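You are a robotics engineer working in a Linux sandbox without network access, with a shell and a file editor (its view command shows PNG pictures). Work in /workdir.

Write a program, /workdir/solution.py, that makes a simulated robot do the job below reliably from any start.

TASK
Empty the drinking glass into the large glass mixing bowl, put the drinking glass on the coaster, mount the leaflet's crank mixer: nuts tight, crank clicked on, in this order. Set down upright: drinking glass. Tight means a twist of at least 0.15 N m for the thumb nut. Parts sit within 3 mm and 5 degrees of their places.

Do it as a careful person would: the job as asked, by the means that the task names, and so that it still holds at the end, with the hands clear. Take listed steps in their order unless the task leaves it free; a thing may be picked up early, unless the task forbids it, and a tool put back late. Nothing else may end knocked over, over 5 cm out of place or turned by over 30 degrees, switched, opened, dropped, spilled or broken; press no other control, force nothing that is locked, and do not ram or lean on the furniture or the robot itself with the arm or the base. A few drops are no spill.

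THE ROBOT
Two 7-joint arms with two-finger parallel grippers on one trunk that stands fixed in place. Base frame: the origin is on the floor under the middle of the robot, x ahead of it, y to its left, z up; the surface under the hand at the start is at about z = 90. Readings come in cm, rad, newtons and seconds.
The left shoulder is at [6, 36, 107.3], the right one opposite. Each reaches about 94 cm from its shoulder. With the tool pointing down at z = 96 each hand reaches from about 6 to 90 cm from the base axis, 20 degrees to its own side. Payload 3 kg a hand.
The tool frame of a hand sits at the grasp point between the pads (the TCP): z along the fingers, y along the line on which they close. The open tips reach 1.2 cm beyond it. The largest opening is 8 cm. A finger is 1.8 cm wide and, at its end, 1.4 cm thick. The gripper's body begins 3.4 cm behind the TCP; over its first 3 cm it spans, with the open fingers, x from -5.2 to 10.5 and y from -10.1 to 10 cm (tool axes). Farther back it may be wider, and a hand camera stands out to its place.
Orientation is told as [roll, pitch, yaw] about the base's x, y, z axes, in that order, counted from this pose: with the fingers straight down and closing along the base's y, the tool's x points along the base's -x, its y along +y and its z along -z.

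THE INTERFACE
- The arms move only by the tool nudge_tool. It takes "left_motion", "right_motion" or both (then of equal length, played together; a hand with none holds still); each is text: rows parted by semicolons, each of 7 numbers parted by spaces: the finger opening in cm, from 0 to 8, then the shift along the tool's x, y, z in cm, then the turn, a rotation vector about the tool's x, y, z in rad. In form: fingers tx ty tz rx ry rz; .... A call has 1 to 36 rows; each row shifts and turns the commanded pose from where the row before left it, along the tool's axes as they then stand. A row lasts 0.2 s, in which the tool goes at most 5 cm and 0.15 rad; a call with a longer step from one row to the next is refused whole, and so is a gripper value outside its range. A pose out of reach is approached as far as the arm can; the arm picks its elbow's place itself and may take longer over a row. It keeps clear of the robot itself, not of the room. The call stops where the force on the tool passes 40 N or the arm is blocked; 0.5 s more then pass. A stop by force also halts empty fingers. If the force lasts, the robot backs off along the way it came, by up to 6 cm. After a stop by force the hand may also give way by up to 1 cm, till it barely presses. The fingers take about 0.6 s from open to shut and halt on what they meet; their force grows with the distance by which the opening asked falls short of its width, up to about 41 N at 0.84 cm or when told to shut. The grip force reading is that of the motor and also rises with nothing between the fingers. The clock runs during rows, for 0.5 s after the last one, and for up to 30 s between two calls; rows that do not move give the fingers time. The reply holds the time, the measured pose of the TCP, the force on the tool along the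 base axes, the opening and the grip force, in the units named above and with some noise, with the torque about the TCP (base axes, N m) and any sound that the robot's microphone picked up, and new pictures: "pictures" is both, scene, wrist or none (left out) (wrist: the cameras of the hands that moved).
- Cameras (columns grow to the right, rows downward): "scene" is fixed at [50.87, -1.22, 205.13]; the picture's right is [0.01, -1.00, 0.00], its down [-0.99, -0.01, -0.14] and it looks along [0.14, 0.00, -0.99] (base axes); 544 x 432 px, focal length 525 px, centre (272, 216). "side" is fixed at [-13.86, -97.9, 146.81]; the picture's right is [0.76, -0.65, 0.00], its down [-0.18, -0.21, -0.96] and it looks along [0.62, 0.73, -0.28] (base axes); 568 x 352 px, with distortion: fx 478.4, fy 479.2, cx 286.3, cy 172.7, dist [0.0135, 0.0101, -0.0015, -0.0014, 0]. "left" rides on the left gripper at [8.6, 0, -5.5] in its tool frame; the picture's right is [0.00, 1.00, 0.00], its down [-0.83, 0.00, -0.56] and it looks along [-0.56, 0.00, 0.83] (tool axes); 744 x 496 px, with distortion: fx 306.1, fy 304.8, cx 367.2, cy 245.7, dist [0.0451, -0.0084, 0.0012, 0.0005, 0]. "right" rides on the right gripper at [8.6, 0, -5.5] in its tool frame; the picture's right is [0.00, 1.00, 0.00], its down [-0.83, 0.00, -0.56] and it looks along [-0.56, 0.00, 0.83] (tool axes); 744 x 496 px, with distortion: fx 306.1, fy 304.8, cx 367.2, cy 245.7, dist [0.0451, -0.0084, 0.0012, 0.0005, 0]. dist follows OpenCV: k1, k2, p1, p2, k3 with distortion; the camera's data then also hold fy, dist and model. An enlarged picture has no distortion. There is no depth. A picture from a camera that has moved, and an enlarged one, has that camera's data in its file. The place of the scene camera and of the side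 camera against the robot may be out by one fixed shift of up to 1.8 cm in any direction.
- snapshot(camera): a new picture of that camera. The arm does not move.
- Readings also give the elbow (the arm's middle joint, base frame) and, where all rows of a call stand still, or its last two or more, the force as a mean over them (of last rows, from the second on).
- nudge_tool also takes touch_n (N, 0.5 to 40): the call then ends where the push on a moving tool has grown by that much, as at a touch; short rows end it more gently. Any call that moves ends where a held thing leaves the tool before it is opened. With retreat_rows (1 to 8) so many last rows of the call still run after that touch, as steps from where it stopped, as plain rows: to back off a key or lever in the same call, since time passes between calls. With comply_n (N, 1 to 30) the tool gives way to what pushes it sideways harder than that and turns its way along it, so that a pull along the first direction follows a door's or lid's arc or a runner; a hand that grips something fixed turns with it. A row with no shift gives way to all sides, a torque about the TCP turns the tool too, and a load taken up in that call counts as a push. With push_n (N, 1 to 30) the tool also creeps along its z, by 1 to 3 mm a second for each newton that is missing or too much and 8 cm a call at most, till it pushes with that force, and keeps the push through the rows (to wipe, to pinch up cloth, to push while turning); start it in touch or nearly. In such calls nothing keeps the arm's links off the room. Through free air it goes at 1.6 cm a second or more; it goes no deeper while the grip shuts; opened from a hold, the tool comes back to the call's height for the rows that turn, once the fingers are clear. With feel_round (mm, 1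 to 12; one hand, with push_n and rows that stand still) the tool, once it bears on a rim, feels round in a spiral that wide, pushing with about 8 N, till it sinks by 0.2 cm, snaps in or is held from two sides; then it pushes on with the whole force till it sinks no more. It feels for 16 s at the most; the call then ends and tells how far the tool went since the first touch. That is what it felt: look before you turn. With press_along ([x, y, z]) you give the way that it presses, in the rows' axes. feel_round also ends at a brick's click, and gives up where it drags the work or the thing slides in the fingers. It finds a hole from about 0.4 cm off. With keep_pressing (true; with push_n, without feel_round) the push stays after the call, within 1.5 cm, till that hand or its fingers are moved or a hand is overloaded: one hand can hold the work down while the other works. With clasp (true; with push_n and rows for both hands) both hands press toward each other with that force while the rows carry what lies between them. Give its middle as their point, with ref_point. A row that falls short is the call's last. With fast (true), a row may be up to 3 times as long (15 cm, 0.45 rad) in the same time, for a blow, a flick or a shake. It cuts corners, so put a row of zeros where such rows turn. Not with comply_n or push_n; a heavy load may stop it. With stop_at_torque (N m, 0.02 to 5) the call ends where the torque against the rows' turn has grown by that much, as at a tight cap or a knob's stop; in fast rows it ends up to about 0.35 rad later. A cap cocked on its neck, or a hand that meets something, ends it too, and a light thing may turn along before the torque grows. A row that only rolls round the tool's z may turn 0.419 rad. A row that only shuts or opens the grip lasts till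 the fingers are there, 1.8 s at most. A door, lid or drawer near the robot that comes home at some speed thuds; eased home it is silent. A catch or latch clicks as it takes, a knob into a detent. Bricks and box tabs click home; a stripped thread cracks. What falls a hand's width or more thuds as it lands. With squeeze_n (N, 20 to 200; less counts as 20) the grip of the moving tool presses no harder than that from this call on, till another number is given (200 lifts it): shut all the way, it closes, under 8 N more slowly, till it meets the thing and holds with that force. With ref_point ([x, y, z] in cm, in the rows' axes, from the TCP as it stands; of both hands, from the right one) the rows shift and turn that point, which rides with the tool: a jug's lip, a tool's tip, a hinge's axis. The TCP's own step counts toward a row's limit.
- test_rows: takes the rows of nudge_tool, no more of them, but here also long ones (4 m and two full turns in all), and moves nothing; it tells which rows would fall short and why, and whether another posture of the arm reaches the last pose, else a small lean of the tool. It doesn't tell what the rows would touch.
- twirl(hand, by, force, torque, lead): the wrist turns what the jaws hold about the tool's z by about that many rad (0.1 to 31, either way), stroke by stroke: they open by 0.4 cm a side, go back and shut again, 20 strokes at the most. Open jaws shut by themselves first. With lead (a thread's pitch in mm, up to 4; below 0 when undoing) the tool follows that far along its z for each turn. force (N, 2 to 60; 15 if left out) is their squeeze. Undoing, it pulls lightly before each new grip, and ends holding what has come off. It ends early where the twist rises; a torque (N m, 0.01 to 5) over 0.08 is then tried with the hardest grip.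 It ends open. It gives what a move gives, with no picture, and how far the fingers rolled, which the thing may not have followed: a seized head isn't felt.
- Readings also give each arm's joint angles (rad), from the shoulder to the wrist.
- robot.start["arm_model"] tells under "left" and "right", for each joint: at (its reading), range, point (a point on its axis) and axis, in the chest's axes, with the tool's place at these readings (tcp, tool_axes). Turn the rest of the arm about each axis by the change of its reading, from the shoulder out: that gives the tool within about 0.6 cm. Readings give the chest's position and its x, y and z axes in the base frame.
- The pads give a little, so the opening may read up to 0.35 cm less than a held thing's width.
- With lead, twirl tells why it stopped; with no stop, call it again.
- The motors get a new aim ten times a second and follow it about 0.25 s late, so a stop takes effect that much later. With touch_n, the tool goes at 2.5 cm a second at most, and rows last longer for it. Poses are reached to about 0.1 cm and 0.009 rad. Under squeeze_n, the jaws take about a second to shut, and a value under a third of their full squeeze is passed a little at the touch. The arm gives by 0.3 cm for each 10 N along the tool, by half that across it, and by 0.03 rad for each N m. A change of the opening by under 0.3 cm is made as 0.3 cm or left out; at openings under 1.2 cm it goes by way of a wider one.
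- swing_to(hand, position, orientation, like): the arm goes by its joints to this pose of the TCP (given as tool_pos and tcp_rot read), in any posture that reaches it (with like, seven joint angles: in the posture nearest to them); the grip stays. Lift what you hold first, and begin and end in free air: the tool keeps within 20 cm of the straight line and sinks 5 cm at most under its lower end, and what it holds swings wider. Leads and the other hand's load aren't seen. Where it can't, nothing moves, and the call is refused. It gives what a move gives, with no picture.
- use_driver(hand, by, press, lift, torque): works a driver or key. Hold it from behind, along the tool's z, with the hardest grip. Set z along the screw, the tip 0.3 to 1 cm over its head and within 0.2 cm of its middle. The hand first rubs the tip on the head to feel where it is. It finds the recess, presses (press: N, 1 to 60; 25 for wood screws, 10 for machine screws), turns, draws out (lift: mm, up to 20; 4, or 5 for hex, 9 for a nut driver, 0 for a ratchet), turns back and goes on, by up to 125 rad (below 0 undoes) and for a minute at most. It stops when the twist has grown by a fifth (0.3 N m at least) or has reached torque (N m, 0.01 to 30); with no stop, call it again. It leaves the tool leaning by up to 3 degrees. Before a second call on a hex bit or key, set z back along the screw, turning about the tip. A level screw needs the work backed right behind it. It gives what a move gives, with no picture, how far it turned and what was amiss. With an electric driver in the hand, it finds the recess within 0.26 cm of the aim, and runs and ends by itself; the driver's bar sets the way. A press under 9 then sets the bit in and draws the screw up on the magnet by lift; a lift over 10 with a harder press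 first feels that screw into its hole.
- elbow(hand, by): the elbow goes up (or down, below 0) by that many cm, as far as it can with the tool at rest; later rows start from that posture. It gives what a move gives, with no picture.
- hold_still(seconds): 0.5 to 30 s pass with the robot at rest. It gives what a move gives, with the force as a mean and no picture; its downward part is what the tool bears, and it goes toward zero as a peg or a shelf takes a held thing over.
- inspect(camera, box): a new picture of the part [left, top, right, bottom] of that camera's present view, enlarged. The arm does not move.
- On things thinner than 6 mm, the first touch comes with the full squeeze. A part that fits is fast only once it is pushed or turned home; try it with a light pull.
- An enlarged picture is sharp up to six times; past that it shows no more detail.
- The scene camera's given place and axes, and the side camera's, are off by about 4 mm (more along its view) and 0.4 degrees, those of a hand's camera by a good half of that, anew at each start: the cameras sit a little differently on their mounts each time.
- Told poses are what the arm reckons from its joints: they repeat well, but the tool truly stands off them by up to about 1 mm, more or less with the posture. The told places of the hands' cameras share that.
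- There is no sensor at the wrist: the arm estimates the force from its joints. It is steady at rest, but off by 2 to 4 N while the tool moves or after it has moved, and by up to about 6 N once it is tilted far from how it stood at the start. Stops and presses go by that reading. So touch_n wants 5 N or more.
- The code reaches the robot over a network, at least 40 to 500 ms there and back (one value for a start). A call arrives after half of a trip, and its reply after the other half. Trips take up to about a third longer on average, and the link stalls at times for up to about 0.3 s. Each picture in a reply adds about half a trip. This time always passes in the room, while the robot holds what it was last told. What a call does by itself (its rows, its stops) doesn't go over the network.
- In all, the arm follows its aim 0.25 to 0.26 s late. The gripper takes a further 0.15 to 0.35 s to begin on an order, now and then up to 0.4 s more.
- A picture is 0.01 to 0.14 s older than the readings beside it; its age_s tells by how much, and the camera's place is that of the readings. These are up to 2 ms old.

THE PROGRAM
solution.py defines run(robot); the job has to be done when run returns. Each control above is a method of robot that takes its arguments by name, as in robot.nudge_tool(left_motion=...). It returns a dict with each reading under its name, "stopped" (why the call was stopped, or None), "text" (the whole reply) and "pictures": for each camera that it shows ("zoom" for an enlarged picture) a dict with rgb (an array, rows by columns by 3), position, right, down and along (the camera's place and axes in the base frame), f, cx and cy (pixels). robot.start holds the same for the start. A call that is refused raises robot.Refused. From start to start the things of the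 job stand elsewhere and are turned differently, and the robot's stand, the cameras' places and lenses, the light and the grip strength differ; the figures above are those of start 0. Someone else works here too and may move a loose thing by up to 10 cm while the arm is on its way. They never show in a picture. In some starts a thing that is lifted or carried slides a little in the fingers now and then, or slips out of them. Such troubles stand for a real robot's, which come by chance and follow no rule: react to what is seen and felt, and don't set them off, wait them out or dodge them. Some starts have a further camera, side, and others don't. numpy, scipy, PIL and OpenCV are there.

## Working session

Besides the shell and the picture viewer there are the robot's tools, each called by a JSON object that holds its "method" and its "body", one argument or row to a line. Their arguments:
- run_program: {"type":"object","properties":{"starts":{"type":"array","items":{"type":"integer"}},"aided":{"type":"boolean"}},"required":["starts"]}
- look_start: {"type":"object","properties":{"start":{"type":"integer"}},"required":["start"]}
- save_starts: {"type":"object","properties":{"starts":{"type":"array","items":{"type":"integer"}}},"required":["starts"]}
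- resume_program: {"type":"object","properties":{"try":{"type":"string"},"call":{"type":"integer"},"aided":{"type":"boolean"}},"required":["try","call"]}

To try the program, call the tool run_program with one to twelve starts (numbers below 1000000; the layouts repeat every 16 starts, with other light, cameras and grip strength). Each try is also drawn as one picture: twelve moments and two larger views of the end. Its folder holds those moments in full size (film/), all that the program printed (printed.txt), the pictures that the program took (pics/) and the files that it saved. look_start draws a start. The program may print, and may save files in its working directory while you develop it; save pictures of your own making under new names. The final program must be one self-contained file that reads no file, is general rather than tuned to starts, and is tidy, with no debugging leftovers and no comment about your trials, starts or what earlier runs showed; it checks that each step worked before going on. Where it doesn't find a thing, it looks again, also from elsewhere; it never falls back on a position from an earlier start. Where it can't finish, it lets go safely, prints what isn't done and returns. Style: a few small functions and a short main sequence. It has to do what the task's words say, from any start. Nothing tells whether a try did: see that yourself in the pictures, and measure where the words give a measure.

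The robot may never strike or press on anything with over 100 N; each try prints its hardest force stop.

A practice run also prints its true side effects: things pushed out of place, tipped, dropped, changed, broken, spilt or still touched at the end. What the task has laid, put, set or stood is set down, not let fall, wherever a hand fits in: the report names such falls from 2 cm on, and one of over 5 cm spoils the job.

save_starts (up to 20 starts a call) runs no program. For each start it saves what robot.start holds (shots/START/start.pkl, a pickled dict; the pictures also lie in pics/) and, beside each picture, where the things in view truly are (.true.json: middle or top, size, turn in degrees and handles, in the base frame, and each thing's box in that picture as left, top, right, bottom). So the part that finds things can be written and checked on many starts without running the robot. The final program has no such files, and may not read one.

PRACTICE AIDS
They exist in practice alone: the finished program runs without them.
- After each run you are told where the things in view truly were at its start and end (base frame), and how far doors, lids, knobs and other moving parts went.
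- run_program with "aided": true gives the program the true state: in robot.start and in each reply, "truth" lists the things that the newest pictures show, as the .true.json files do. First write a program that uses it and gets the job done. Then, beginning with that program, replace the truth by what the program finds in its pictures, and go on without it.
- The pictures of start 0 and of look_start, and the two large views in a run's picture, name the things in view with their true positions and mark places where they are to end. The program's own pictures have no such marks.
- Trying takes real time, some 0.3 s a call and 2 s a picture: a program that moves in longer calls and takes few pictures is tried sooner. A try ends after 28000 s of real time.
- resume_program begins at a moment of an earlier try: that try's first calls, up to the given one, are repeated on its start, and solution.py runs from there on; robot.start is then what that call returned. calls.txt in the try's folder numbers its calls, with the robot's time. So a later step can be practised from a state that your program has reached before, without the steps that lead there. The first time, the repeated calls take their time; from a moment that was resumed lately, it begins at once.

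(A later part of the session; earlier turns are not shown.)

```bash
cd /workdir && cat src/e_arm.py src/f_plan.py
```

```text
# ---------------------------------------------------------------- the arms

HOME = [0, -0.8, -0.2, 2.3, -0.1, 1.6, -0.1]


class Arm:
    """An arm with its kinematics, its camera and the thing that it holds.

    grip: the held thing's pose in the tool's frame. exit: the way out while the hand is round a thing at rest."""

    def __init__(self, robot, side):
        start, model = robot.start, robot.start['arm_model'][side]
        chest = frame(start['chest axes'], start['chest position'])
        self.robot, self.side, self.sign = robot, side, 1 if side == 'left' else -1
        self.zero, self.limits = np.array(model['at']), np.array(model['range']) + [0.1, -0.1]
        self.limits[3, 0] = 0.6
        self.pivots, self.axes = apply(chest, model['point']), unit(np.array(model['axis'])) @ chest[:3, :3].T
        self.twists = np.array([np.pad(np.cross(axis, [X, Y, Z, -pivot]).T, ((0, 1), (0, 0)))
                                for axis, pivot in zip(self.axes, self.pivots)])
        self.tip = chest @ frame(model['tool_axes'], model['tcp'])
        self.park = tool_pose((35, 45 * self.sign, 125))
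        self.held = self.grasp = self.grip = None
        self.opening, self.correction, self.exit = 8.0, np.eye(4), []
        self.read(start)

    def read(self, reply):
        self.reply, self.joints = reply, np.array(reply[self.side + '_joint angles'])
        self.pose = tool_pose(reply[self.side + '_tool_pos'], *reply[self.side + '_tcp_rot'][::-1])
        self.width = reply[self.side + '_opening']
        if self.held:
            self.held.pose = self.pose @ self.grip
        return reply

    def forward(self, joints):
        """The tool's pose and each joint's pivot and axis."""
        angles = (joints - self.zero)[:, None, None]
        turns = np.eye(4) + sin(angles) * self.twists + (1 - cos(angles)) * self.twists @ self.twists
        links = np.array(list(accumulate(turns, np.matmul)))
        pivots, axes = np.einsum('nij,knj->kni', links[:, :3, :3], [self.pivots, self.axes])
        return links[-1] @ self.tip, pivots + links[:, :3, 3], axes

    def solve(self, goal, joints):
        """The joint angles with which the arm comes to goal from these, or None."""
        for _ in range(14):
            pose, pivots, axes = self.forward(joints)
            error = np.r_[(place(goal) - place(pose)) / 30, rotvec(goal, pose)]
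            if norm(error) < 0.003:
                return joints
            slopes = np.c_[np.cross(axes, place(pose) - pivots) / 30, axes]
            free = (2 * abs(self.limits.T - joints).min(0)).clip(0.05, 1)[:, None] * slopes
            step = free @ np.linalg.solve(slopes.T @ free + 1e-3 * np.eye(6), error * min(1, 0.4 / norm(error)))
            joints = (joints + step).clip(*self.limits.T)

    def stretch(self, tool):
        """How far the wrist is from the shoulder."""
        return norm(apply(tool, -21 * Z) - self.pivots[0])

    def rows(self, way, step, angle):
        poses = [self.pose]
        for pose in way:
            poses += between(poses[-1], pose, step, angle)
        return [[*place(change), *rotvec(change)] for change in inv(poses[:-1]) @ poses[1:]]

    def motion(self, rows):
        return {self.side + '_motion': '; '.join(' '.join(f'{value:.4f}' for value in (self.opening, *row)) for row in rows)}

    def reaches(self, way):
        """Whether the robot says that the arm can follow a way from where it is."""
        rows = np.array(self.rows(way, 100, 2))[:36]
        allowed = (norm(rows[:, :3], axis=1).cumsum() < 390) & (norm(rows[:, 3:], axis=1).cumsum() < 12)
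        return 'short' not in self.robot.test_rows(**self.motion(rows[allowed]))['text']

    def send(self, rows, **options):
        return self.read(self.robot.nudge_tool(**self.motion(rows), pictures='none', **options))

    def move(self, *way, step=4.0, angle=0.12, **options):
        """Goes through the poses. Tells whether it came through without a stop."""
        rows = self.rows(way, step, angle)
        for first in range(0, len(rows), 36):
            if self.send(rows[first:first + 36], **options)['stopped']:
                return False
        return norm(place(self.pose) - place(way[-1])) < 1.5

    def go(self, *way, **options):
        if not self.move(*way, **options) and (self.reply['stopped'] or not self.move(way[-1], **options)):
            raise Trouble(f"the {self.side} arm fell short: {self.reply['stopped'] or 'out of reach'}")

    def feel(self, *way, step=0.25):
        """Goes gently through the poses, up to a touch. Tells how far short of the last one it stopped."""
        self.move(*way, step=step, angle=0.03, touch_n=6)
        return norm(place(self.pose) - place(way[-1]))

    def drag(self, move, force):
        """Shifts the hand with what it is round, up to a force. Tells how far it came."""
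        start = place(self.pose)
        self.move(shift(*move) @ self.pose, step=0.4, touch_n=force)
        self.exit = [shift(*place(self.pose) - start) @ pose for pose in self.exit]
        return (place(self.pose) - start) * [1, 1, 0]

    def swing_home(self):
        """Rises clear of the table and goes by the joints to the parking place, in the usual posture."""
        self.move(shift(z=max(0, 123 - self.pose[2, 3])) @ self.pose)
        if self.pose[2, 3] < 117:
            raise Trouble(f'the {self.side} arm cannot rise')
        self.read(self.robot.swing_to(hand=self.side, position=place(self.park).tolist(), orientation=[0, 0, 0], like=HOME))

    def spare_roll(self):
        """How far the wrist can still roll back and on about the tool's z."""
        tool, _, axes = self.forward(self.joints)
        return np.sort((self.limits[6] + [0.15, -0.15] - self.joints[6]) * np.sign(axes[6] @ tool[:3, 2]))

    def roll(self, angle, step=0.4, sink=0.0, **options):
        count = int(abs(angle) / step) + 1
        return self.send([(0, 0, sink, 0, 0, 0)] + [(0, 0, 0, 0, 0, angle / count)] * count, **options)

    def set_fingers(self, opening):
        self.opening = min(opening, 8)
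        self.send(np.zeros((1, 6)))

    @property
    def load(self):
        return self.held and (self.held.shape, self.grip)

    def snapshot(self):
        return self.robot.snapshot(camera=self.side)['pictures'][self.side]

    def view(self, picture, pose, with_load=True):
        screens = [(fingers(round(self.width, 1)), pose)]
        if with_load and self.held and self.held.kind != 'glass':
            screens.append((self.held.shape, pose @ self.grip))
        return View(picture, pose @ self.correction @ inv(pose), screens)

    def calibrate(self, shots):
        """Finds the camera's true place from pictures of the open fingers, each with the tool's pose."""
        views = [View(picture, inv(pose)) for picture, pose in shots]
        fits = [fit(OPEN_PADS, shift(*views[0].camera[:3, 2] * depth), views, [0.5] * 3 + [0.003] * 3,
                    (0.5, 0.25, 0.12, 0.06, 0.03), shift(*views[0].eye)) for depth in (0, -0.5, 0.5, -1, 1)]
        self.correction = inv(max(fits, key=lambda found: found[1])[0])


# ---------------------------------------------------------------- planning

# What a grasp is good for; each does for the ones before it as well.
SHOVE, CARRY, MOUNT = range(3)
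# pose: of the tool in the part's frame. aside: how far to the side the hand comes down before it slides in.
Grasp = namedtuple('Grasp', 'pose width opening cost use aside')
# poses: those that a part may take in the frame of the base. depth: how far above them it hovers first.
Seat = namedtuple('Seat', 'base poses depth')
# way: to a hover near the part. entry: from there to the grasp. push: a shift to make instead of taking the part.
Plan = namedtuple('Plan', 'arm grasp way entry push', defaults=[None])
ALL_ROUND = range(0, 360, 15)
REACH = 80.5


def either_side(middle, *offsets):
    return sorted({sign * middle + side * offset for offset in (0, *offsets) for sign in (1, -1) for side in (1, -1)})


def grasps(use, point, width, spins, leans, skews=(0,), backs=(0,), cost=0.0, spare=1.6, aside=0.0):
    """Ways to close on a point of a part. The hand is spun about the part's z, skewed about x,
    leans about its line of closing (degrees) and stands back along its fingers."""
    spins, skews, leans = [[(turn(axis, radians(angle)), abs(angle)) for angle in angles]
                           for axis, angles in ((Z, spins), (X, skews), (Y, leans))]
    centre, tips = shift(*point), [turn(Y, pi) @ shift(z=-back) for back in backs]
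    return [Grasp(centre @ spun @ skewed @ leaning @ tip, width, min(width + spare, 8),
                  cost + min(skew, abs(skew - 90)) / 60 + (tip[2, 3] - backs[0]) / 2 + (use == MOUNT) * lean / 100, use, aside)
            for (spun, _), (skewed, skew), (leaning, lean), tip in product(spins, skews, leans, tips)]


def spares(shape, grasp):
    """Whether the open hand comes to a grasp without touching the part."""
    points = apply(inv(grasp.pose), shape.edges[::2, :3])
    return min(fingers(grasp.opening).distance(np.r_[points, points + Z, points + 2 * Z], 1), PALM.distance(points, 1)) > 0.22


@lru_cache
def grasps_of(kind):
    level, across = [angle + 90 for angle in either_side(90, 10, 20)], either_side(90, *range(7, 57, 7))
    if kind == 'glass':
        sets = [grasps(MOUNT, (0, 0, 8.0), 7.8, ALL_ROUND, (0, 6, 12), aside=side) for side in (3.1, -3.1)]
    elif kind == 'bowl':
        sets = [grasps(MOUNT, apply(turn(Z, radians(spin)), (0, 11.1 * side, 9.6)), 0.5, [spin], [0], [-8 * side], spare=3)
                for spin, side in product(ALL_ROUND, (1, -1))]
    elif kind == 'bridge':
        sets = [grasps(MOUNT, (x, 0, 0), 4.8, (0, 180), either_side(0, 20), cost=abs(x) / 8, spare=2.2) for x in (0, 5, -5)]
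    elif kind == 'gearbox':
        sets = [grasps(MOUNT, (0, 0, 2.1), 4, (0, 180), either_side(0, 15), spare=2),
                grasps(MOUNT, (0, 0, 4.7), 1, ALL_ROUND, either_side(0, 20), cost=0.5)]
    elif kind == 'nut':
        sets = [grasps(MOUNT, (0, 0, 1.45), 2.65, range(0, 360, 10), [0], spare=1.3),
                grasps(MOUNT, (0, 0, 1.1), 2.65, ALL_ROUND, either_side(20, 10), backs=[0.6], cost=0.3, spare=1.3),
                *[grasps(CARRY, (0, 0, z), 2.65, range(0, 360, 30), either_side(56, 5, 10) + either_side(156, 4),
                         backs=(0.6, 0.95), spare=1.3)
                  for z in (0.8, 1.1, 1.35)]]
    elif kind == 'crank':
        sets = [grasps(MOUNT, (0, 0, 1.5), 2.2, (0, 180), [0]),
                grasps(CARRY, (5.6, 0, 3.6), 2.35, either_side(90, 10, 20), either_side(75, 8, 16, 24, 32), backs=(0.3, 0.6)),
                *[grasps(CARRY, point, width, (90, -90), across, (80, 90, 100), (0.3, 0.6), 0.3)
                  for point, width in (((2.9, 0, 0.55), 1.1), ((0, 0, 0.95), 1.9), ((5.6, 0, 2.3), 4.6))]]
    else:
        sets = [*[grasps(MOUNT, (0, 0, z), 1.4, ALL_ROUND, either_side(lean), backs=[0.3 * (lean > 0)])
                  for lean, z in ((0, 1.95), (10, 1.8), (20, 1.85), (40, 1.9), (55, 1.82), (65, 1.77), (72, 1.72))],
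                grasps(CARRY, (0, 0, 0.1), 3.7, level, across, either_side(0, 10, 20), (0.2, 0.7), 0.1, spare=1.3),
                grasps(CARRY, (0, 0, 1.75), 1.4, level, across, either_side(0, 12), [0.6], 0.5),
                grasps(CARRY, (0, 0, -2.65), 0.5, level, either_side(90, 7, 14), either_side(0, 12), [0.6], 0.4, spare=2),
                grasps(CARRY, (0, 0, -0.5), 1.8, (0, 180), across, range(69, 112, 7), [2.25], 0.7, spare=1.4),
                grasps(CARRY, (0, 0, -7.2), 2.7, level, across, either_side(0, 9), (0.3, 0.7), 0.6, spare=2),
                grasps(SHOVE, (0, 0, -7), 2.7, level, across, either_side(36, 9, 18), (0.3, 0.7), spare=2.8)]
    return [grasp for grasp in sum(sets, []) if grasp.use == MOUNT or spares(SHAPES[kind], grasp)]


class Room:
    """Points on all that is in the way, and the test of moves against them."""

    def __init__(self, things, clutter, clutter_height):
        self.points = np.vstack([*[np.c_[clutter, np.full(len(clutter), TABLE + z)] for z in np.linspace(2, clutter_height, 3)],
                                 *[apply(thing.pose, thing.shape.cloud) for thing in things]])
        self.tree = cKDTree(self.points)
        self.ceiling = 2 + max(apply(thing.pose, thing.shape.corners)[:, 2].max() for thing in things if thing.kind != 'leaflet')

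    def gap(self, shape, pose):
        corners = apply(pose, shape.corners)
        low, high = corners.min(0), corners.max(0)
        if low[2] < TABLE:
            return -1
        near = self.points[self.tree.query_ball_point((low + high) / 2, norm(high - low) / 2 + 1)]
        return shape.distance(apply(inv(pose), near[near[:, 2] > low[2] - 2]), min(1.5, low[2] - TABLE))

    def hand_gap(self, tool, opening):
        return self.gap(PALM, tool) if self.gap(fingers(opening), tool) > 0.14 else -1

    def arm_gap(self, arm, joints):
        tool, pivots, _ = arm.forward(joints)
        balls = np.r_[[apply(tool, -21 * Z)], np.linspace(pivots[5], pivots[3], 6)]
        return np.minimum(self.tree.query(balls)[0], balls[:, 2] - TABLE).min() - 6.5

    def trace(self, arm, joints, way, opening, load=None, least=0.25):
        """The joint angles at the end of a way of tool poses, or None if it is blocked or out of reach.

        load: the shape of what is held and its pose in the hand."""
        legs = [between(*pair, 1.8, 0.12) for pair in zip(way, way[1:])]
        for pose in [pose for leg in legs for pose in leg[::-3][::-1]]:
            joints = arm.solve(pose, joints)
            if joints is None or joints[5] < 0.2 or self.arm_gap(arm, joints) < 0:
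                return None
        for pose in sum(legs, [])[::-1]:
            if self.hand_gap(pose, opening) < least or load and self.gap(load[0], pose @ load[1]) < 0.1:
                return None
        return joints

    def raised(self, arm, tool, load=None):
        """The pose above tool at which the hand and its load pass over everything, drawn in to be in reach."""
        corners = np.vstack([PALM.corners, 1.5 * Z, *([apply(load[1], load[0].corners)] if load else [])])
        tool = shift(z=max(0, self.ceiling - apply(tool, corners)[:, 2].min())) @ tool
        inward = unit((arm.pivots[0] - place(tool)) * [1, 1, 0])
        return shift(*inward * max(0, arm.stretch(tool) - 79) * 1.15) @ tool

    def route(self, arm, joints, start, end, opening, load=None, least=0.25):
        """A way from one tool pose to another, over the top if they are far apart, and the joint angles then, or None."""
        if norm(place(end) - place(start)) < 4 and norm(rotvec(end, start)) < 0.3:
            if (reached := self.trace(arm, joints, [start, end], opening, load, least)) is not None:
                return [end], reached
        first, last = self.raised(arm, start, load), self.raised(arm, end, load)
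        middle = (place(first) + place(last) + place(arm.park)) / 3 * [1, 1, 0] + Z * max(first[2, 3], last[2, 3])
        for yaw in (None, 0, pi / 2, -pi / 2):
            via = [] if yaw is None else [self.raised(arm, tool_pose(middle, yaw), load)]
            way = [start, first, *via, last, end]
            if (reached := self.trace(arm, joints, way, opening, load, least)) is not None:
                return way[1:], reached


def entries(tool, part_pose, grasp):
    """Ways by which the open hand may come to a grasp, as shifts of the tool."""
    along = tool[:3, 2]
    if grasp.aside:
        aside = np.cross(tool[:3, 1], -part_pose[:3, 2]) * grasp.aside
        return [[aside + 5 * Z, aside]]
    ways = [[-5 * along], [-3 * along], [-10 * along]]
    if abs(tool[2, 1]) < 0.2 and along[2] > -0.95:
        ways += [[4 * Z], [(0.5 * Z - 7 * unit(along * [1, 1, 0])), 0.5 * Z]]
    return ways


def plan_entry(room, arm, part, grasp, least):
    """The way to a hover near the part, the way on to the grasp and the joint angles there, or None."""
    tool = part.pose @ grasp.pose
    for steps in entries(tool, part.pose, grasp):
        entry = [shift(*step) @ tool for step in steps] + [tool]
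        if room.hand_gap(entry[0], grasp.opening) > least and arm.stretch(entry[0]) < REACH:
            route = room.route(arm, arm.joints, arm.pose, entry[0], grasp.opening, None, least)
            if route and (joints := room.trace(arm, route[1], entry, grasp.opening, None, least)) is not None:
                return route[0], entry, joints


def plan_lift(room, arm, joints, tool, part, grip, width, least):
    """The way up with a part, if need be first sideways, and the joint angles then, or None."""
    slides = [[1.3 * Z, (reach * cos(angle), reach * sin(angle), 1.3)] for reach in (3, 6, 10, 14) for angle in radians(ALL_ROUND)]
    for steps in [[10.5 * Z if part.hangs else 2.5 * Z], *slides]:
        lift = [shift(*step) @ tool for step in steps]
        if min(room.hand_gap(lift[-1], width), room.gap(part.shape, lift[-1] @ grip) + least - 0.1) > least:
            lift.append(room.raised(arm, lift[-1], (part.shape, grip)))
            if (reached := room.trace(arm, joints, [lift[0], *lift], width, (part.shape, grip), least)) is not None:
                return lift, reached


def release_opening(grasp):
    return min(grasp.width + 1, 8)


def plan_delivery(room, arm, joints, lead, shape, grip, grasp, seats, suits=None):
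    """The seat, the part's pose on it and the way to a hover over that from the end of the way lead, or None."""
    opening, start, ranked = release_opening(grasp), lead[-1], []
    for seat in seats:
        for pose in seat.poses:
            tool = seat.base.pose @ pose @ inv(grip)
            way = [shift(z=seat.depth) @ tool, tool, *[shift(*step) @ tool for step in entries(tool, tool @ grip, grasp)[0][::-1]]]
            if max(map(arm.stretch, way)) < REACH and (gap := room.hand_gap(tool, opening)) > 0.3:
                ranked.append((norm(rotvec(tool, start)) / 3 - gap, seat, pose, way))
    for _, seat, pose, way in sorted(ranked, key=lambda choice: choice[0])[:14]:
        route = room.route(arm, joints, start, way[0], grasp.width, (shape, grip))
        if route and room.trace(arm, route[1], way, opening) is not None and arm.reaches([*lead, *route[0], *way]):
            if not suits or suits(arm, grip, seat.base.pose @ pose):
                return seat, pose, route[0]


def open_grasps(arms, part, use, failed):
    """The arms and grasps for a part that are in reach, clear of the table and unlike the failed ones, handiest first."""
    choices = [grasp for grasp in grasps_of(part.kind) if grasp.use >= use]
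    tools = part.pose @ np.array([grasp.pose for grasp in choices])
    usable = (tools[:, 2, 2] < -0.3) & ((tools[:, 2, :3] @ PALM.corners.T).min(1) + tools[:, 2, 3] > TABLE + 0.3)
    for tool in failed:
        usable &= norm((tools - tool) @ np.diag([6, 6, 6, 1]), axis=(1, 2)) > 2.5
    efforts = [grasp.cost for grasp in choices] + tools[:, 2, 2] + 0.1 * tools[:, 0, 0] + abs(tools[:, 2, 1])
    ranked = []
    for arm in arms:
        stretch = norm(tools[:, :3, 3] - 21 * tools[:, :3, 2] - arm.pivots[0], axis=1)
        ranked += [(efforts[i] + max(0, stretch[i] - 60) / 40, arm, choices[i])
                   for i in np.flatnonzero(usable & (stretch < REACH))]
    return [(arm, grasp) for _, arm, grasp in sorted(ranked, key=lambda choice: choice[0])]


def plan_move(room, choices, part, seats, suits=None, margins=(1.0, 0.6, 0.3)):
    """The first of the choices of arm and grasp that takes a part to one of the seats, with most room, or None."""
    gaps = {}
    for least in margins:
        tries = 0
        for arm, grasp in choices:
            if id(grasp) not in gaps:
                gaps[id(grasp)] = room.hand_gap(part.pose @ grasp.pose, grasp.opening)
            if gaps[id(grasp)] < least or (tries := tries + 1) > 10 and tries % 5:
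                continue
            if entry := plan_entry(room, arm, part, grasp, least):
                grip = inv(grasp.pose)
                lift = plan_lift(room, arm, entry[2], entry[1][-1], part, grip, grasp.width, least)
                if lift and plan_delivery(room, arm, lift[1], entry[0] + entry[1] + lift[0], part.shape, grip, grasp, seats, suits):
                    return Plan(arm, grasp, *entry[:2])
            if tries > 80:
                break


def plan_shove(room, choices, part):
    """A plan that pushes a lying beater out into the open with the hand loosely round it, or None."""
    tall = cKDTree(room.points[room.points[:, 2] > TABLE + 7, :2])
    for least, (arm, grasp) in product((0.8, 0.3), choices):
        tool = part.pose @ grasp.pose
        if room.hand_gap(tool, grasp.opening) > least and (entry := plan_entry(room, arm, part, grasp, least)):
            pushes = [part.pose[:3, 1] * length + 0.1 * Z for length in (7, -7, 5, -5)]
            for push in sorted(pushes, key=lambda push: -tall.query((place(tool) + push)[:2])[0])[:2]:
                if room.trace(arm, entry[2], [tool, shift(*push) @ tool], grasp.opening, None, least) is not None:
                    return Plan(arm, grasp, *entry[:2], push)


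def plan_pour(room, arm, grip, bowl):
    """The way to the bowl and the tool poses that tip the glass over it, away from the camera, or None."""
    load, tilts = (SHAPES['glass'], grip), np.arange(0, 109, 4)
    lip = shift(-4.06, 0, -10.8) @ turn(Z, -heading(-grip[0]))
    inward = unit((arm.pivots[0] - bowl.at) * [1, 1, 0])
    for rise, draw, swing in product((0, 1.5, 3, 4.5), (0, 2.5, 5), radians([-60, -45, -75, -30, -90, 60, 45, 75])):
        way = [shift(*bowl.at + inward * (draw + np.interp(tilt, (0, 30), (6, 0)))
                     + Z * np.interp(tilt, (0, 65), (23.5, 15 + rise))) @ turn(Z, heading(inward) + swing)
               @ turn(Y, radians(tilt)) @ lip @ inv(grip) for tilt in tilts]
        if room.hand_gap(way[-1], 8) > 1 and (route := room.route(arm, arm.joints, arm.pose, way[0], 8, load)):
            if room.trace(arm, route[1], way, 8, load, 1) is not None and arm.reaches(route[0] + way):
                return route[0], way
```

```bash
cd /workdir && cat src/g_job.py
```

```text
# ---------------------------------------------------------------- looking, taking and putting

# Where a hand looks the table over from: x, y on its own side, z and pitch.
LOOKOUTS = [(52, 34, 128, 0.3), (68, 30, 124, 0.15), (68, 8, 122, 0), (50, 8, 128, 0.3)]
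# For each part: what it goes on, its poses there and how far above them it is clear of that.
MOUNTS = {
    'glass': ('coaster', [all_ways(shift(z=0.6), 24)], 2),
    'bridge': ('bowl', [all_ways(turn(Z, pi / 2) @ shift(z=11.35), 2)], 3),
    'beater': ('bridge', [[shift(x) @ spin for spin in all_ways(shift(), 24)] for x in (HOLE, -HOLE)], 10.6),
    'gearbox': ('bridge', [all_ways(shift(z=0.68), 2)], 3.2),
    'nut': ('bridge', [[shift(x) @ spin for spin in all_ways(shift(z=1.68), 24)] for x in (STUD, -STUD)], 2.2),
    'crank': ('gearbox', [all_ways(shift(z=4.1), 2)], 1.7),
}
# A held part may be as it was, have sagged or have turned: the support that each needs more, and the doubt.
SLIDES = [(0, [0.03] * 3 + [0.003] * 3), (0.02, [0.04, 0.04, 0.6] + [0.003] * 3), (0.06, [0.4] * 3 + [0.12] * 3)]
# Where a part is tried, along the tool's x and y, till it goes home.
AIMS = [(0, 0), (0.13, 0), (-0.13, 0), (0, 0.13), (0, -0.13), *product((0.18, -0.18), repeat=2)]
# How high the unknown things are taken to be: on the safe side first, then as low as they usually are.
CLUTTER_HEIGHTS = (6.5, 5.2)


class Cell:
    """The arms and what is known of the table.

    failed: tool poses of grasps that did not work. glimpses: near views in which a thing was missed.
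    slid: how far the bowl has been slid aside."""

    def __init__(self, robot):
        self.robot, self.arms = robot, [Arm(robot, side) for side in ('left', 'right')]
        self.things, self.failed, self.glimpses = [], [], []
        self.surveys, self.slid, self.bowl_doubted = 0, np.zeros(3), False
        self.clutter, self.clutter_height, self.places = None, CLUTTER_HEIGHTS[0], None
        self.table = Thing('coaster', shift(z=TABLE))

    def all(self, kind, loose=False):
        found = [thing for thing in self.things if thing.kind == kind and not (loose and thing.base)]
        if not found:
            raise Trouble(f'the {kind} is not to be seen')
        return found

    def holder(self):
        return next((arm for arm in self.arms if arm.held), None)

    def others(self, *but):
        return [thing for thing in self.things if thing not in (*but, *[arm.held for arm in self.arms])]

    def screens(self, *but):
        return [(thing.shape, thing.pose) for thing in self.others(*but) if thing.kind != 'glass']

    def room(self, *but):
        return Room(self.others(*but), self.clutter, self.clutter_height)

    def stack(self, thing):
        """A thing and all that is seated on it."""
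        return [thing, *[part for rider in self.things if rider.base is thing for part in self.stack(rider)]]

    def relocate(self, thing, pose):
        """Moves a thing with all that is on it. The seated gearbox takes the bridge along."""
        change = pose @ inv(thing.pose)
        for part in self.stack(thing.kind == 'gearbox' and thing.base or thing):
            part.pose = change @ part.pose

    def route(self, arm, goal):
        """A way to a pose high over the table, or None."""
        route = self.things and self.room().route(arm, arm.joints, arm.pose, goal, round(arm.width, 1), arm.load, -2)
        way = route[0] if route else [shift(z=max(0, 122 - arm.pose[2, 3])) @ arm.pose, goal]
        return way if arm.reaches(way) else None

    def make_way(self, arm=None):
        """Parks the arms but this one and one that steadies something."""
        for other in self.arms:
            if other is not arm and not other.exit and norm(place(other.pose) - place(other.park)) > 2:
                if way := self.route(other, other.park):
                    other.go(*way)
                if not other.held and (not way or abs(other.joints - HOME).max() > 0.8):
                    other.swing_home()

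    def survey(self):
        """Looks the table over, each time from other places, and finds anew what is not where it was."""
        views, self.glimpses = self.glimpses, []
        back, yaw = [(0, 0), (8, 0.4), (3, -0.4)][self.surveys % 3]
        for arm in self.arms:
            self.make_way(arm)
            shots = []
            if not arm.held and arm.opening < 8:
                arm.set_fingers(8)
            for x, y, z, pitch in LOOKOUTS:
                if way := self.route(arm, tool_pose((x - back, y * arm.sign, z), yaw * arm.sign, 0 if arm.held else pitch)):
                    arm.go(*way)
                shots.append((arm.snapshot(), arm.pose))
            if not self.surveys:
                arm.calibrate(shots)
            views += [arm.view(*shot) for shot in shots]
        self.surveys += 1
        lost = [thing for thing in self.others() if not thing.base and not self.finds_again(thing, views)]
        known = [thing for thing in self.things if thing not in lost]
        self.things = find_things(views, known)
        for old in lost:
            new = next((thing for thing in self.things[len(known):] if thing.kind == old.kind), None)
            if new and len(self.stack(old)) > 1:
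                self.relocate(old, shift(*new.at - old.at) @ old.pose)
                self.things[self.things.index(new)], old.score = old, new.score
            elif not new and old.kind not in MOUNTS:
                self.things.append(old)
        self.clutter, self.places = find_clutter(views, self.others())

    def finds_again(self, thing, views):
        screens = screens_of(self.others(thing))
        pose, score = thing.refit(best_views(views, thing.middle, 4, []) or views, doubt_of(thing.kind, thing.pose), screens)
        return min(score, thing.score) > NEEDED[thing.kind] and thing.distance(pose) < 0.8

    def look(self, arm):
        """A view from the arm's camera. The hold on its load is measured in it."""
        picture = arm.snapshot()
        if part := arm.held:
            views, screens, axes = [arm.view(picture, arm.pose, False)], self.screens(), shift(*place(arm.pose))
            finds = [(*part.refit(views, doubt, screens, axes), cost) for cost, doubt in SLIDES]
            if max(score for _, score, _ in finds) < 0.4:
                guesses = [shift(z=-sag) @ arm.pose @ turn(axis, angle) @ arm.grip
                           for sag, axis, angle in product((0, 1), (X, Y, Z), (-0.6, -0.3, 0.3, 0.6))]
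                finds += [(*part.refit(views, SLIDES[2][1], screens, axes, guess), 0.17) for guess in guesses]
            pose, score, cost = max(finds, key=lambda find: find[1] - find[2])
            if score - cost < 0.25 or arm.width < 0.2:
                raise Trouble(f'the {part.kind} has slipped in the hand')
            part.pose, arm.grip = pose, inv(arm.pose) @ pose
        return arm.view(picture, arm.pose)

    def measure(self, thing, views):
        """Sets a thing's pose from near views. Tells how far that is from the one known before."""
        screens = self.screens(thing)
        if thing.kind == 'bowl' and views[-1].camera[2, 2] > -0.97:
            return self.mind_bowl(thing, views)
        if max(view.sees(apply(thing.pose, thing.shape.cloud), screens).mean() for view in views) < 0.05:
            return 0
        pose, score = thing.search(views, screens)
        if score < 0.27:
            thing.score, self.glimpses = 0, views[-1:]
            raise Trouble(f'the {thing.kind} is not where it was')
        moved = thing.distance(pose)
        if stands_level(thing.kind, thing.pose) and stands_level(thing.kind, pose):
            pose = shift(*place(pose)[:2], thing.at[2]) @ turn(Z, heading(pose[:3, 0]))
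        self.relocate(thing, pose)
        return moved

    def mind_bowl(self, bowl, views):
        """Seen aslant, the rim is too faint to be measured. It can raise a doubt, but only once in a row."""
        pose, score = bowl.refit(views, doubt_of('bowl', bowl.pose), self.screens(bowl))
        doubted, self.bowl_doubted = self.bowl_doubted, score < 0.12 or bowl.distance(pose) > 1.2
        if self.bowl_doubted and not doubted:
            raise Trouble('the bowl may not be where it was')
        return 0

    def overview(self):
        """Measures the bowl from straight above, where its rim shows truly, and returns that view."""
        bowl = self.all('bowl')[0]
        free = sorted([arm for arm in self.arms if not arm.held], key=lambda arm: -arm.sign * bowl.at[1])
        for arm, yaw in product(free, (0, 0.6, 1.2, 1.6)):
            tool = tool_pose((0, 0, 0), yaw * arm.sign, 0.6)
            tool = shift(*bowl.at + 36 * Z - apply(tool, (8.6, 0, -5.5))) @ tool
            if arm.stretch(tool) < 78:
                self.make_way(arm)
                if way := self.route(arm, tool):
                    arm.set_fingers(8)
                    arm.go(*way)
                    view = self.look(arm)
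                    self.measure(bowl, [view])
                    return view
        raise Trouble('the bowl is out of reach')

    def seats(self, kind):
        """The seats for a kind of part that are still free."""
        base, sites, depth = MOUNTS[kind]
        base = self.all(base)[0]
        taken = [thing.at for thing in self.things if thing.kind == kind and thing.base]
        return [Seat(base, poses, depth) for poses in sites if all(norm(place(base.pose @ poses[0]) - at) > 2 for at in taken)]

    def note_seat(self, part):
        """Notes a loose part as seated if it lies in one of its places."""
        for seat in self.seats(part.kind):
            pose = min(seat.base.pose @ np.array(seat.poses), key=part.distance)
            if part.distance(pose) < 0.9:
                part.base, part.pose = seat.base, pose

    def stops(self, part):
        """The seats for a part, then places on the table to take it anew, each with the test that it leads on."""
        room, stops = self.room(part), [(self.seats(part.kind), None)]
        rests = {'beater': [turn(Y, 1.48)], 'crank': [shift(), part.pose], 'nut': [shift(), turn(Y, pi / 2)]}
        spots = {tuple(min(self.places, key=lambda spot: norm(spot - (44, y)))) for y in (0, 18, -18)}
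        for rest in rests.get(part.kind, [shift()]):
            def leads_on(arm, grip, pose, seats=stops[-1][0], use=MOUNT if len(stops) == 1 else CARRY, known={}):
                if (key := (use, pose.tobytes())) not in known:
                    staged = Thing(part.kind, pose)
                    known[key] = plan_move(room, open_grasps(self.arms, staged, use, []), staged, seats, None, [1.0])
                return known[key]
            poses = all_ways(resting(part.kind, rest), 12)
            stops.append(([Seat(self.table, [shift(*spot) @ pose for pose in poses], 2) for spot in spots], leads_on))
        return stops

    def plan(self, parts, suits=None):
        """A part, and a plan that takes it to its seat, or else to a stop on the way, or else pushes it free; or None."""
        self.make_way()
        for self.clutter_height, level, part in product(CLUTTER_HEIGHTS, range(3), parts):
            room, stops = self.room(part), self.stops(part)
            if level < len(stops):
                choices = open_grasps(self.arms, part, CARRY if level else MOUNT, self.failed)
                plan = plan_move(room, choices, part, stops[level][0], stops[level][1] or suits)
            else:
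                plan = part.kind == 'beater' and plan_shove(room, open_grasps(self.arms, part, SHOVE, self.failed), part)
            if plan:
                return part, plan
        self.failed.clear()

    def reach_for(self, part, choices):
        """Brings an open hand round the bowl or a part on it, by the first arm and grasp that will do. Returns the arm."""
        room = self.room(*self.stack(part.base)) if part.base else self.room()
        for arm, grasp in choices:
            self.make_way(arm)
            if (entry := plan_entry(room, arm, part, grasp, 0.3)) and arm.reaches(entry[0] + entry[1]):
                self.approach(room, part, Plan(arm, grasp, *entry[:2]))
                return arm
        raise Trouble(f'no hand can get at the {part.kind}')

    def approach(self, room, part, plan):
        """Brings the open hand round a part, minding the part on the way."""
        arm, grasp = plan.arm, plan.grasp
        self.failed.append(plan.entry[-1])
        arm.set_fingers(grasp.opening)
        arm.go(*plan.way)
        views = [self.look(arm)]
        self.measure(part, views)
        tool = part.pose @ grasp.pose
        if norm(rotvec(tool, plan.entry[-1])) > 0.35 or room.hand_gap(shift(z=0.3) @ tool, grasp.opening) < 0.1:
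            raise Trouble(f'the {part.kind} cannot be taken as planned')
        steps = [place(pose - plan.entry[-1]) for pose in plan.entry[:-1]]
        entry = [shift(*step) @ tool for step in (*steps, 0.8 * unit(steps[-1]))]
        arm.go(entry[0])
        arm.grasp, arm.exit = grasp, entry[-2::-1]
        if arm.feel(*entry[1:]) > 0.6:
            raise Trouble(f'the hand met something on its way to the {part.kind}')
        self.measure(part, [*views, self.look(arm)])
        if norm(rotvec(part.pose @ grasp.pose, tool)) > 0.25 or arm.feel(part.pose @ grasp.pose) > 0.6:
            raise Trouble(f'the hand does not get round the {part.kind}')
        self.failed.pop()

    def close(self, arm, part):
        """Shuts the hand on a part and measures the part as the fingers have lined it up."""
        arm.set_fingers(0)
        off_middle = apply(inv(arm.pose) @ part.pose, place(arm.grasp.pose))[1]
        self.relocate(part, shift(*-off_middle * arm.pose[:3, 1]) @ part.pose)
        self.failed.append(arm.pose)
        if arm.width < 0.2 or abs(arm.width - arm.grasp.width) > 0.8 or self.measure(part, [self.look(arm)]) > 1.6:
            part.score = 0
            raise Trouble(f'the fingers have no good hold on the {part.kind}')
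        self.failed.pop()

    def take(self, part, plan):
        arm = plan.arm
        self.approach(self.room(part), part, plan)
        if plan.push is not None:
            arm.drag(plan.push, 6)
            raise Trouble(f'the {part.kind} had to be pushed free')
        self.close(arm, part)
        arm.held, arm.grip = part, inv(arm.pose) @ part.pose
        for least in (1.0, 0.6, 0.3, 0):
            if lift := plan_lift(self.room(), arm, arm.joints, arm.pose, part, arm.grip, round(arm.width, 1), least):
                break
        else:
            self.failed.append(arm.pose)
            raise Trouble(f'there is no way to lift the {part.kind}')
        arm.exit = []
        arm.go(*lift[0], step=2.5)
        self.look(arm)
        return arm

    def align(self, arm, seat, pose, height, asides=()):
        """Brings the load to a height over its seat, by what the camera shows of both."""
        def hover():
            return shift(z=height) @ seat.base.pose @ pose @ inv(arm.grip)
        views, room = [], self.room()
        for aside in asides:
            tool = shift(*unit(hover()[:3, 1] * [1, 1, 0]) * aside) @ hover()
            if room.trace(arm, arm.joints, [arm.pose, tool], round(arm.width, 1), arm.load) is not None:
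                arm.go(tool)
                views.append(self.look(arm))
        for _ in range(4):
            arm.go(hover())
            views.append(self.look(arm))
            if seat.base is not self.table:
                self.measure(seat.base, views)
            if arm.held.distance(hover() @ arm.grip) < 0.4:
                return
        raise Trouble(f'the {arm.held.kind} does not come into line')

    def sink(self, arm, tool, top, bottom, step):
        """Goes down between two heights over a tool pose, first by short steps that steer it onto the plumb line."""
        return all(arm.feel(shift(z=z) @ tool, step=step) < 0.3 for z in (top - 0.2, top - 0.5, top - 0.8, bottom))

    def lower(self, arm, seat, pose, offset):
        """Lowers the load onto its seat, offset along the tool's x and y. Tells whether it went all the way."""
        part, staged, height = arm.held, seat.base is self.table, seat.depth
        self.align(arm, seat, pose, height, (3.5, -3.5) * (not staged and part.kind in ('gearbox', 'nut', 'crank')))
        if height > 5:
            if not self.sink(arm, seat.base.pose @ pose @ inv(arm.grip), height, 2.4, 0.4):
                return False
            self.align(arm, seat, pose, height := 2.4)
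        goal = seat.base.pose @ pose
        self.sink(arm, goal @ inv(arm.grip) @ shift(*offset), height, -0.3, 0.12)
        self.look(arm)
        return abs(apply(part.pose, part.shape.corners) - apply(goal, part.shape.corners))[:, 2].max() < (1 if staged else 0.45)

    def release(self, arm, part):
        arm.held, arm.exit = None, []
        arm.set_fingers(release_opening(arm.grasp))
        arm.go(*[shift(*step) @ arm.pose for step in entries(arm.pose, part.pose, arm.grasp)[0][::-1]], step=2)

    def put(self, arm):
        """Puts the load on its seat, or else at a stop on the way."""
        self.make_way(arm)
        part, stops = arm.held, self.stops(arm.held)[arm.grasp.use < MOUNT:]
        for seats, suits in stops + [(seats, None) for seats, suits in stops if suits]:
            if delivery := plan_delivery(self.room(), arm, arm.joints, [arm.pose], part.shape, arm.grip, arm.grasp, seats, suits):
                break
        else:
            self.set_down(arm)
            raise Trouble(f'there is no way to carry the {part.kind} on')
        seat, pose, way = delivery
        arm.go(*way)
        for offset in AIMS:
            if self.lower(arm, seat, pose, offset):
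                break
            arm.go(shift(z=seat.depth + (seat.base.pose @ pose)[2, 3] - part.at[2]) @ arm.pose, step=1)
        else:
            raise Trouble(f'the {part.kind} does not go home')
        if part.kind == 'crank' and seat.base is not self.table:
            self.click(arm)
            part.base, pose = seat.base, shift(z=-0.7) @ pose
        self.release(arm, part)
        part.pose = seat.base.pose @ pose
        if not part.base:
            self.measure(part, [self.look(arm)])

    def click(self, arm):
        clicked = (any('snap' in arm.send(np.zeros((8, 6)), push_n=push)['text'] for push in (20, 30))
                   or 'snap' in arm.send([(0, 0, 0.04, 0, 0, 0)] * 8)['text'])
        arm.send(np.zeros((8, 6)), push_n=5)
        if not clicked:
            raise Trouble('the crank does not click on')

    def set_down(self, arm):
        """Lowers the load onto a bare place as the hand holds it, till it touches, and lets go."""
        part, spot = arm.held, min(self.places, key=lambda spot: norm(spot - (44, 18 * arm.sign)))
        arm.move(shift(z=max(0, 120 - arm.pose[2, 3])) @ arm.pose)
        arm.go(shift(*spot - part.middle[:2]) @ arm.pose)
        arm.feel(shift(z=TABLE + 1 - arm.pose[2, 3]) @ arm.pose, step=0.4)
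        self.release(arm, part)

    def let_go(self):
        """Frees the hands from what they are round, and from a load that has slipped out of place."""
        reply = self.robot.hold_still(seconds=1)
        for arm in self.arms:
            arm.read(reply)
            if arm.held and arm.width < 0.2:
                self.things.remove(arm.held)
                arm.held = None
            if way := arm.exit:
                arm.held, arm.exit = None, []
                arm.set_fingers(arm.grasp.opening)
                arm.move(*way, step=1)
        if arm := self.holder():
            try:
                self.look(arm)
            except Trouble:
                self.set_down(arm)
```

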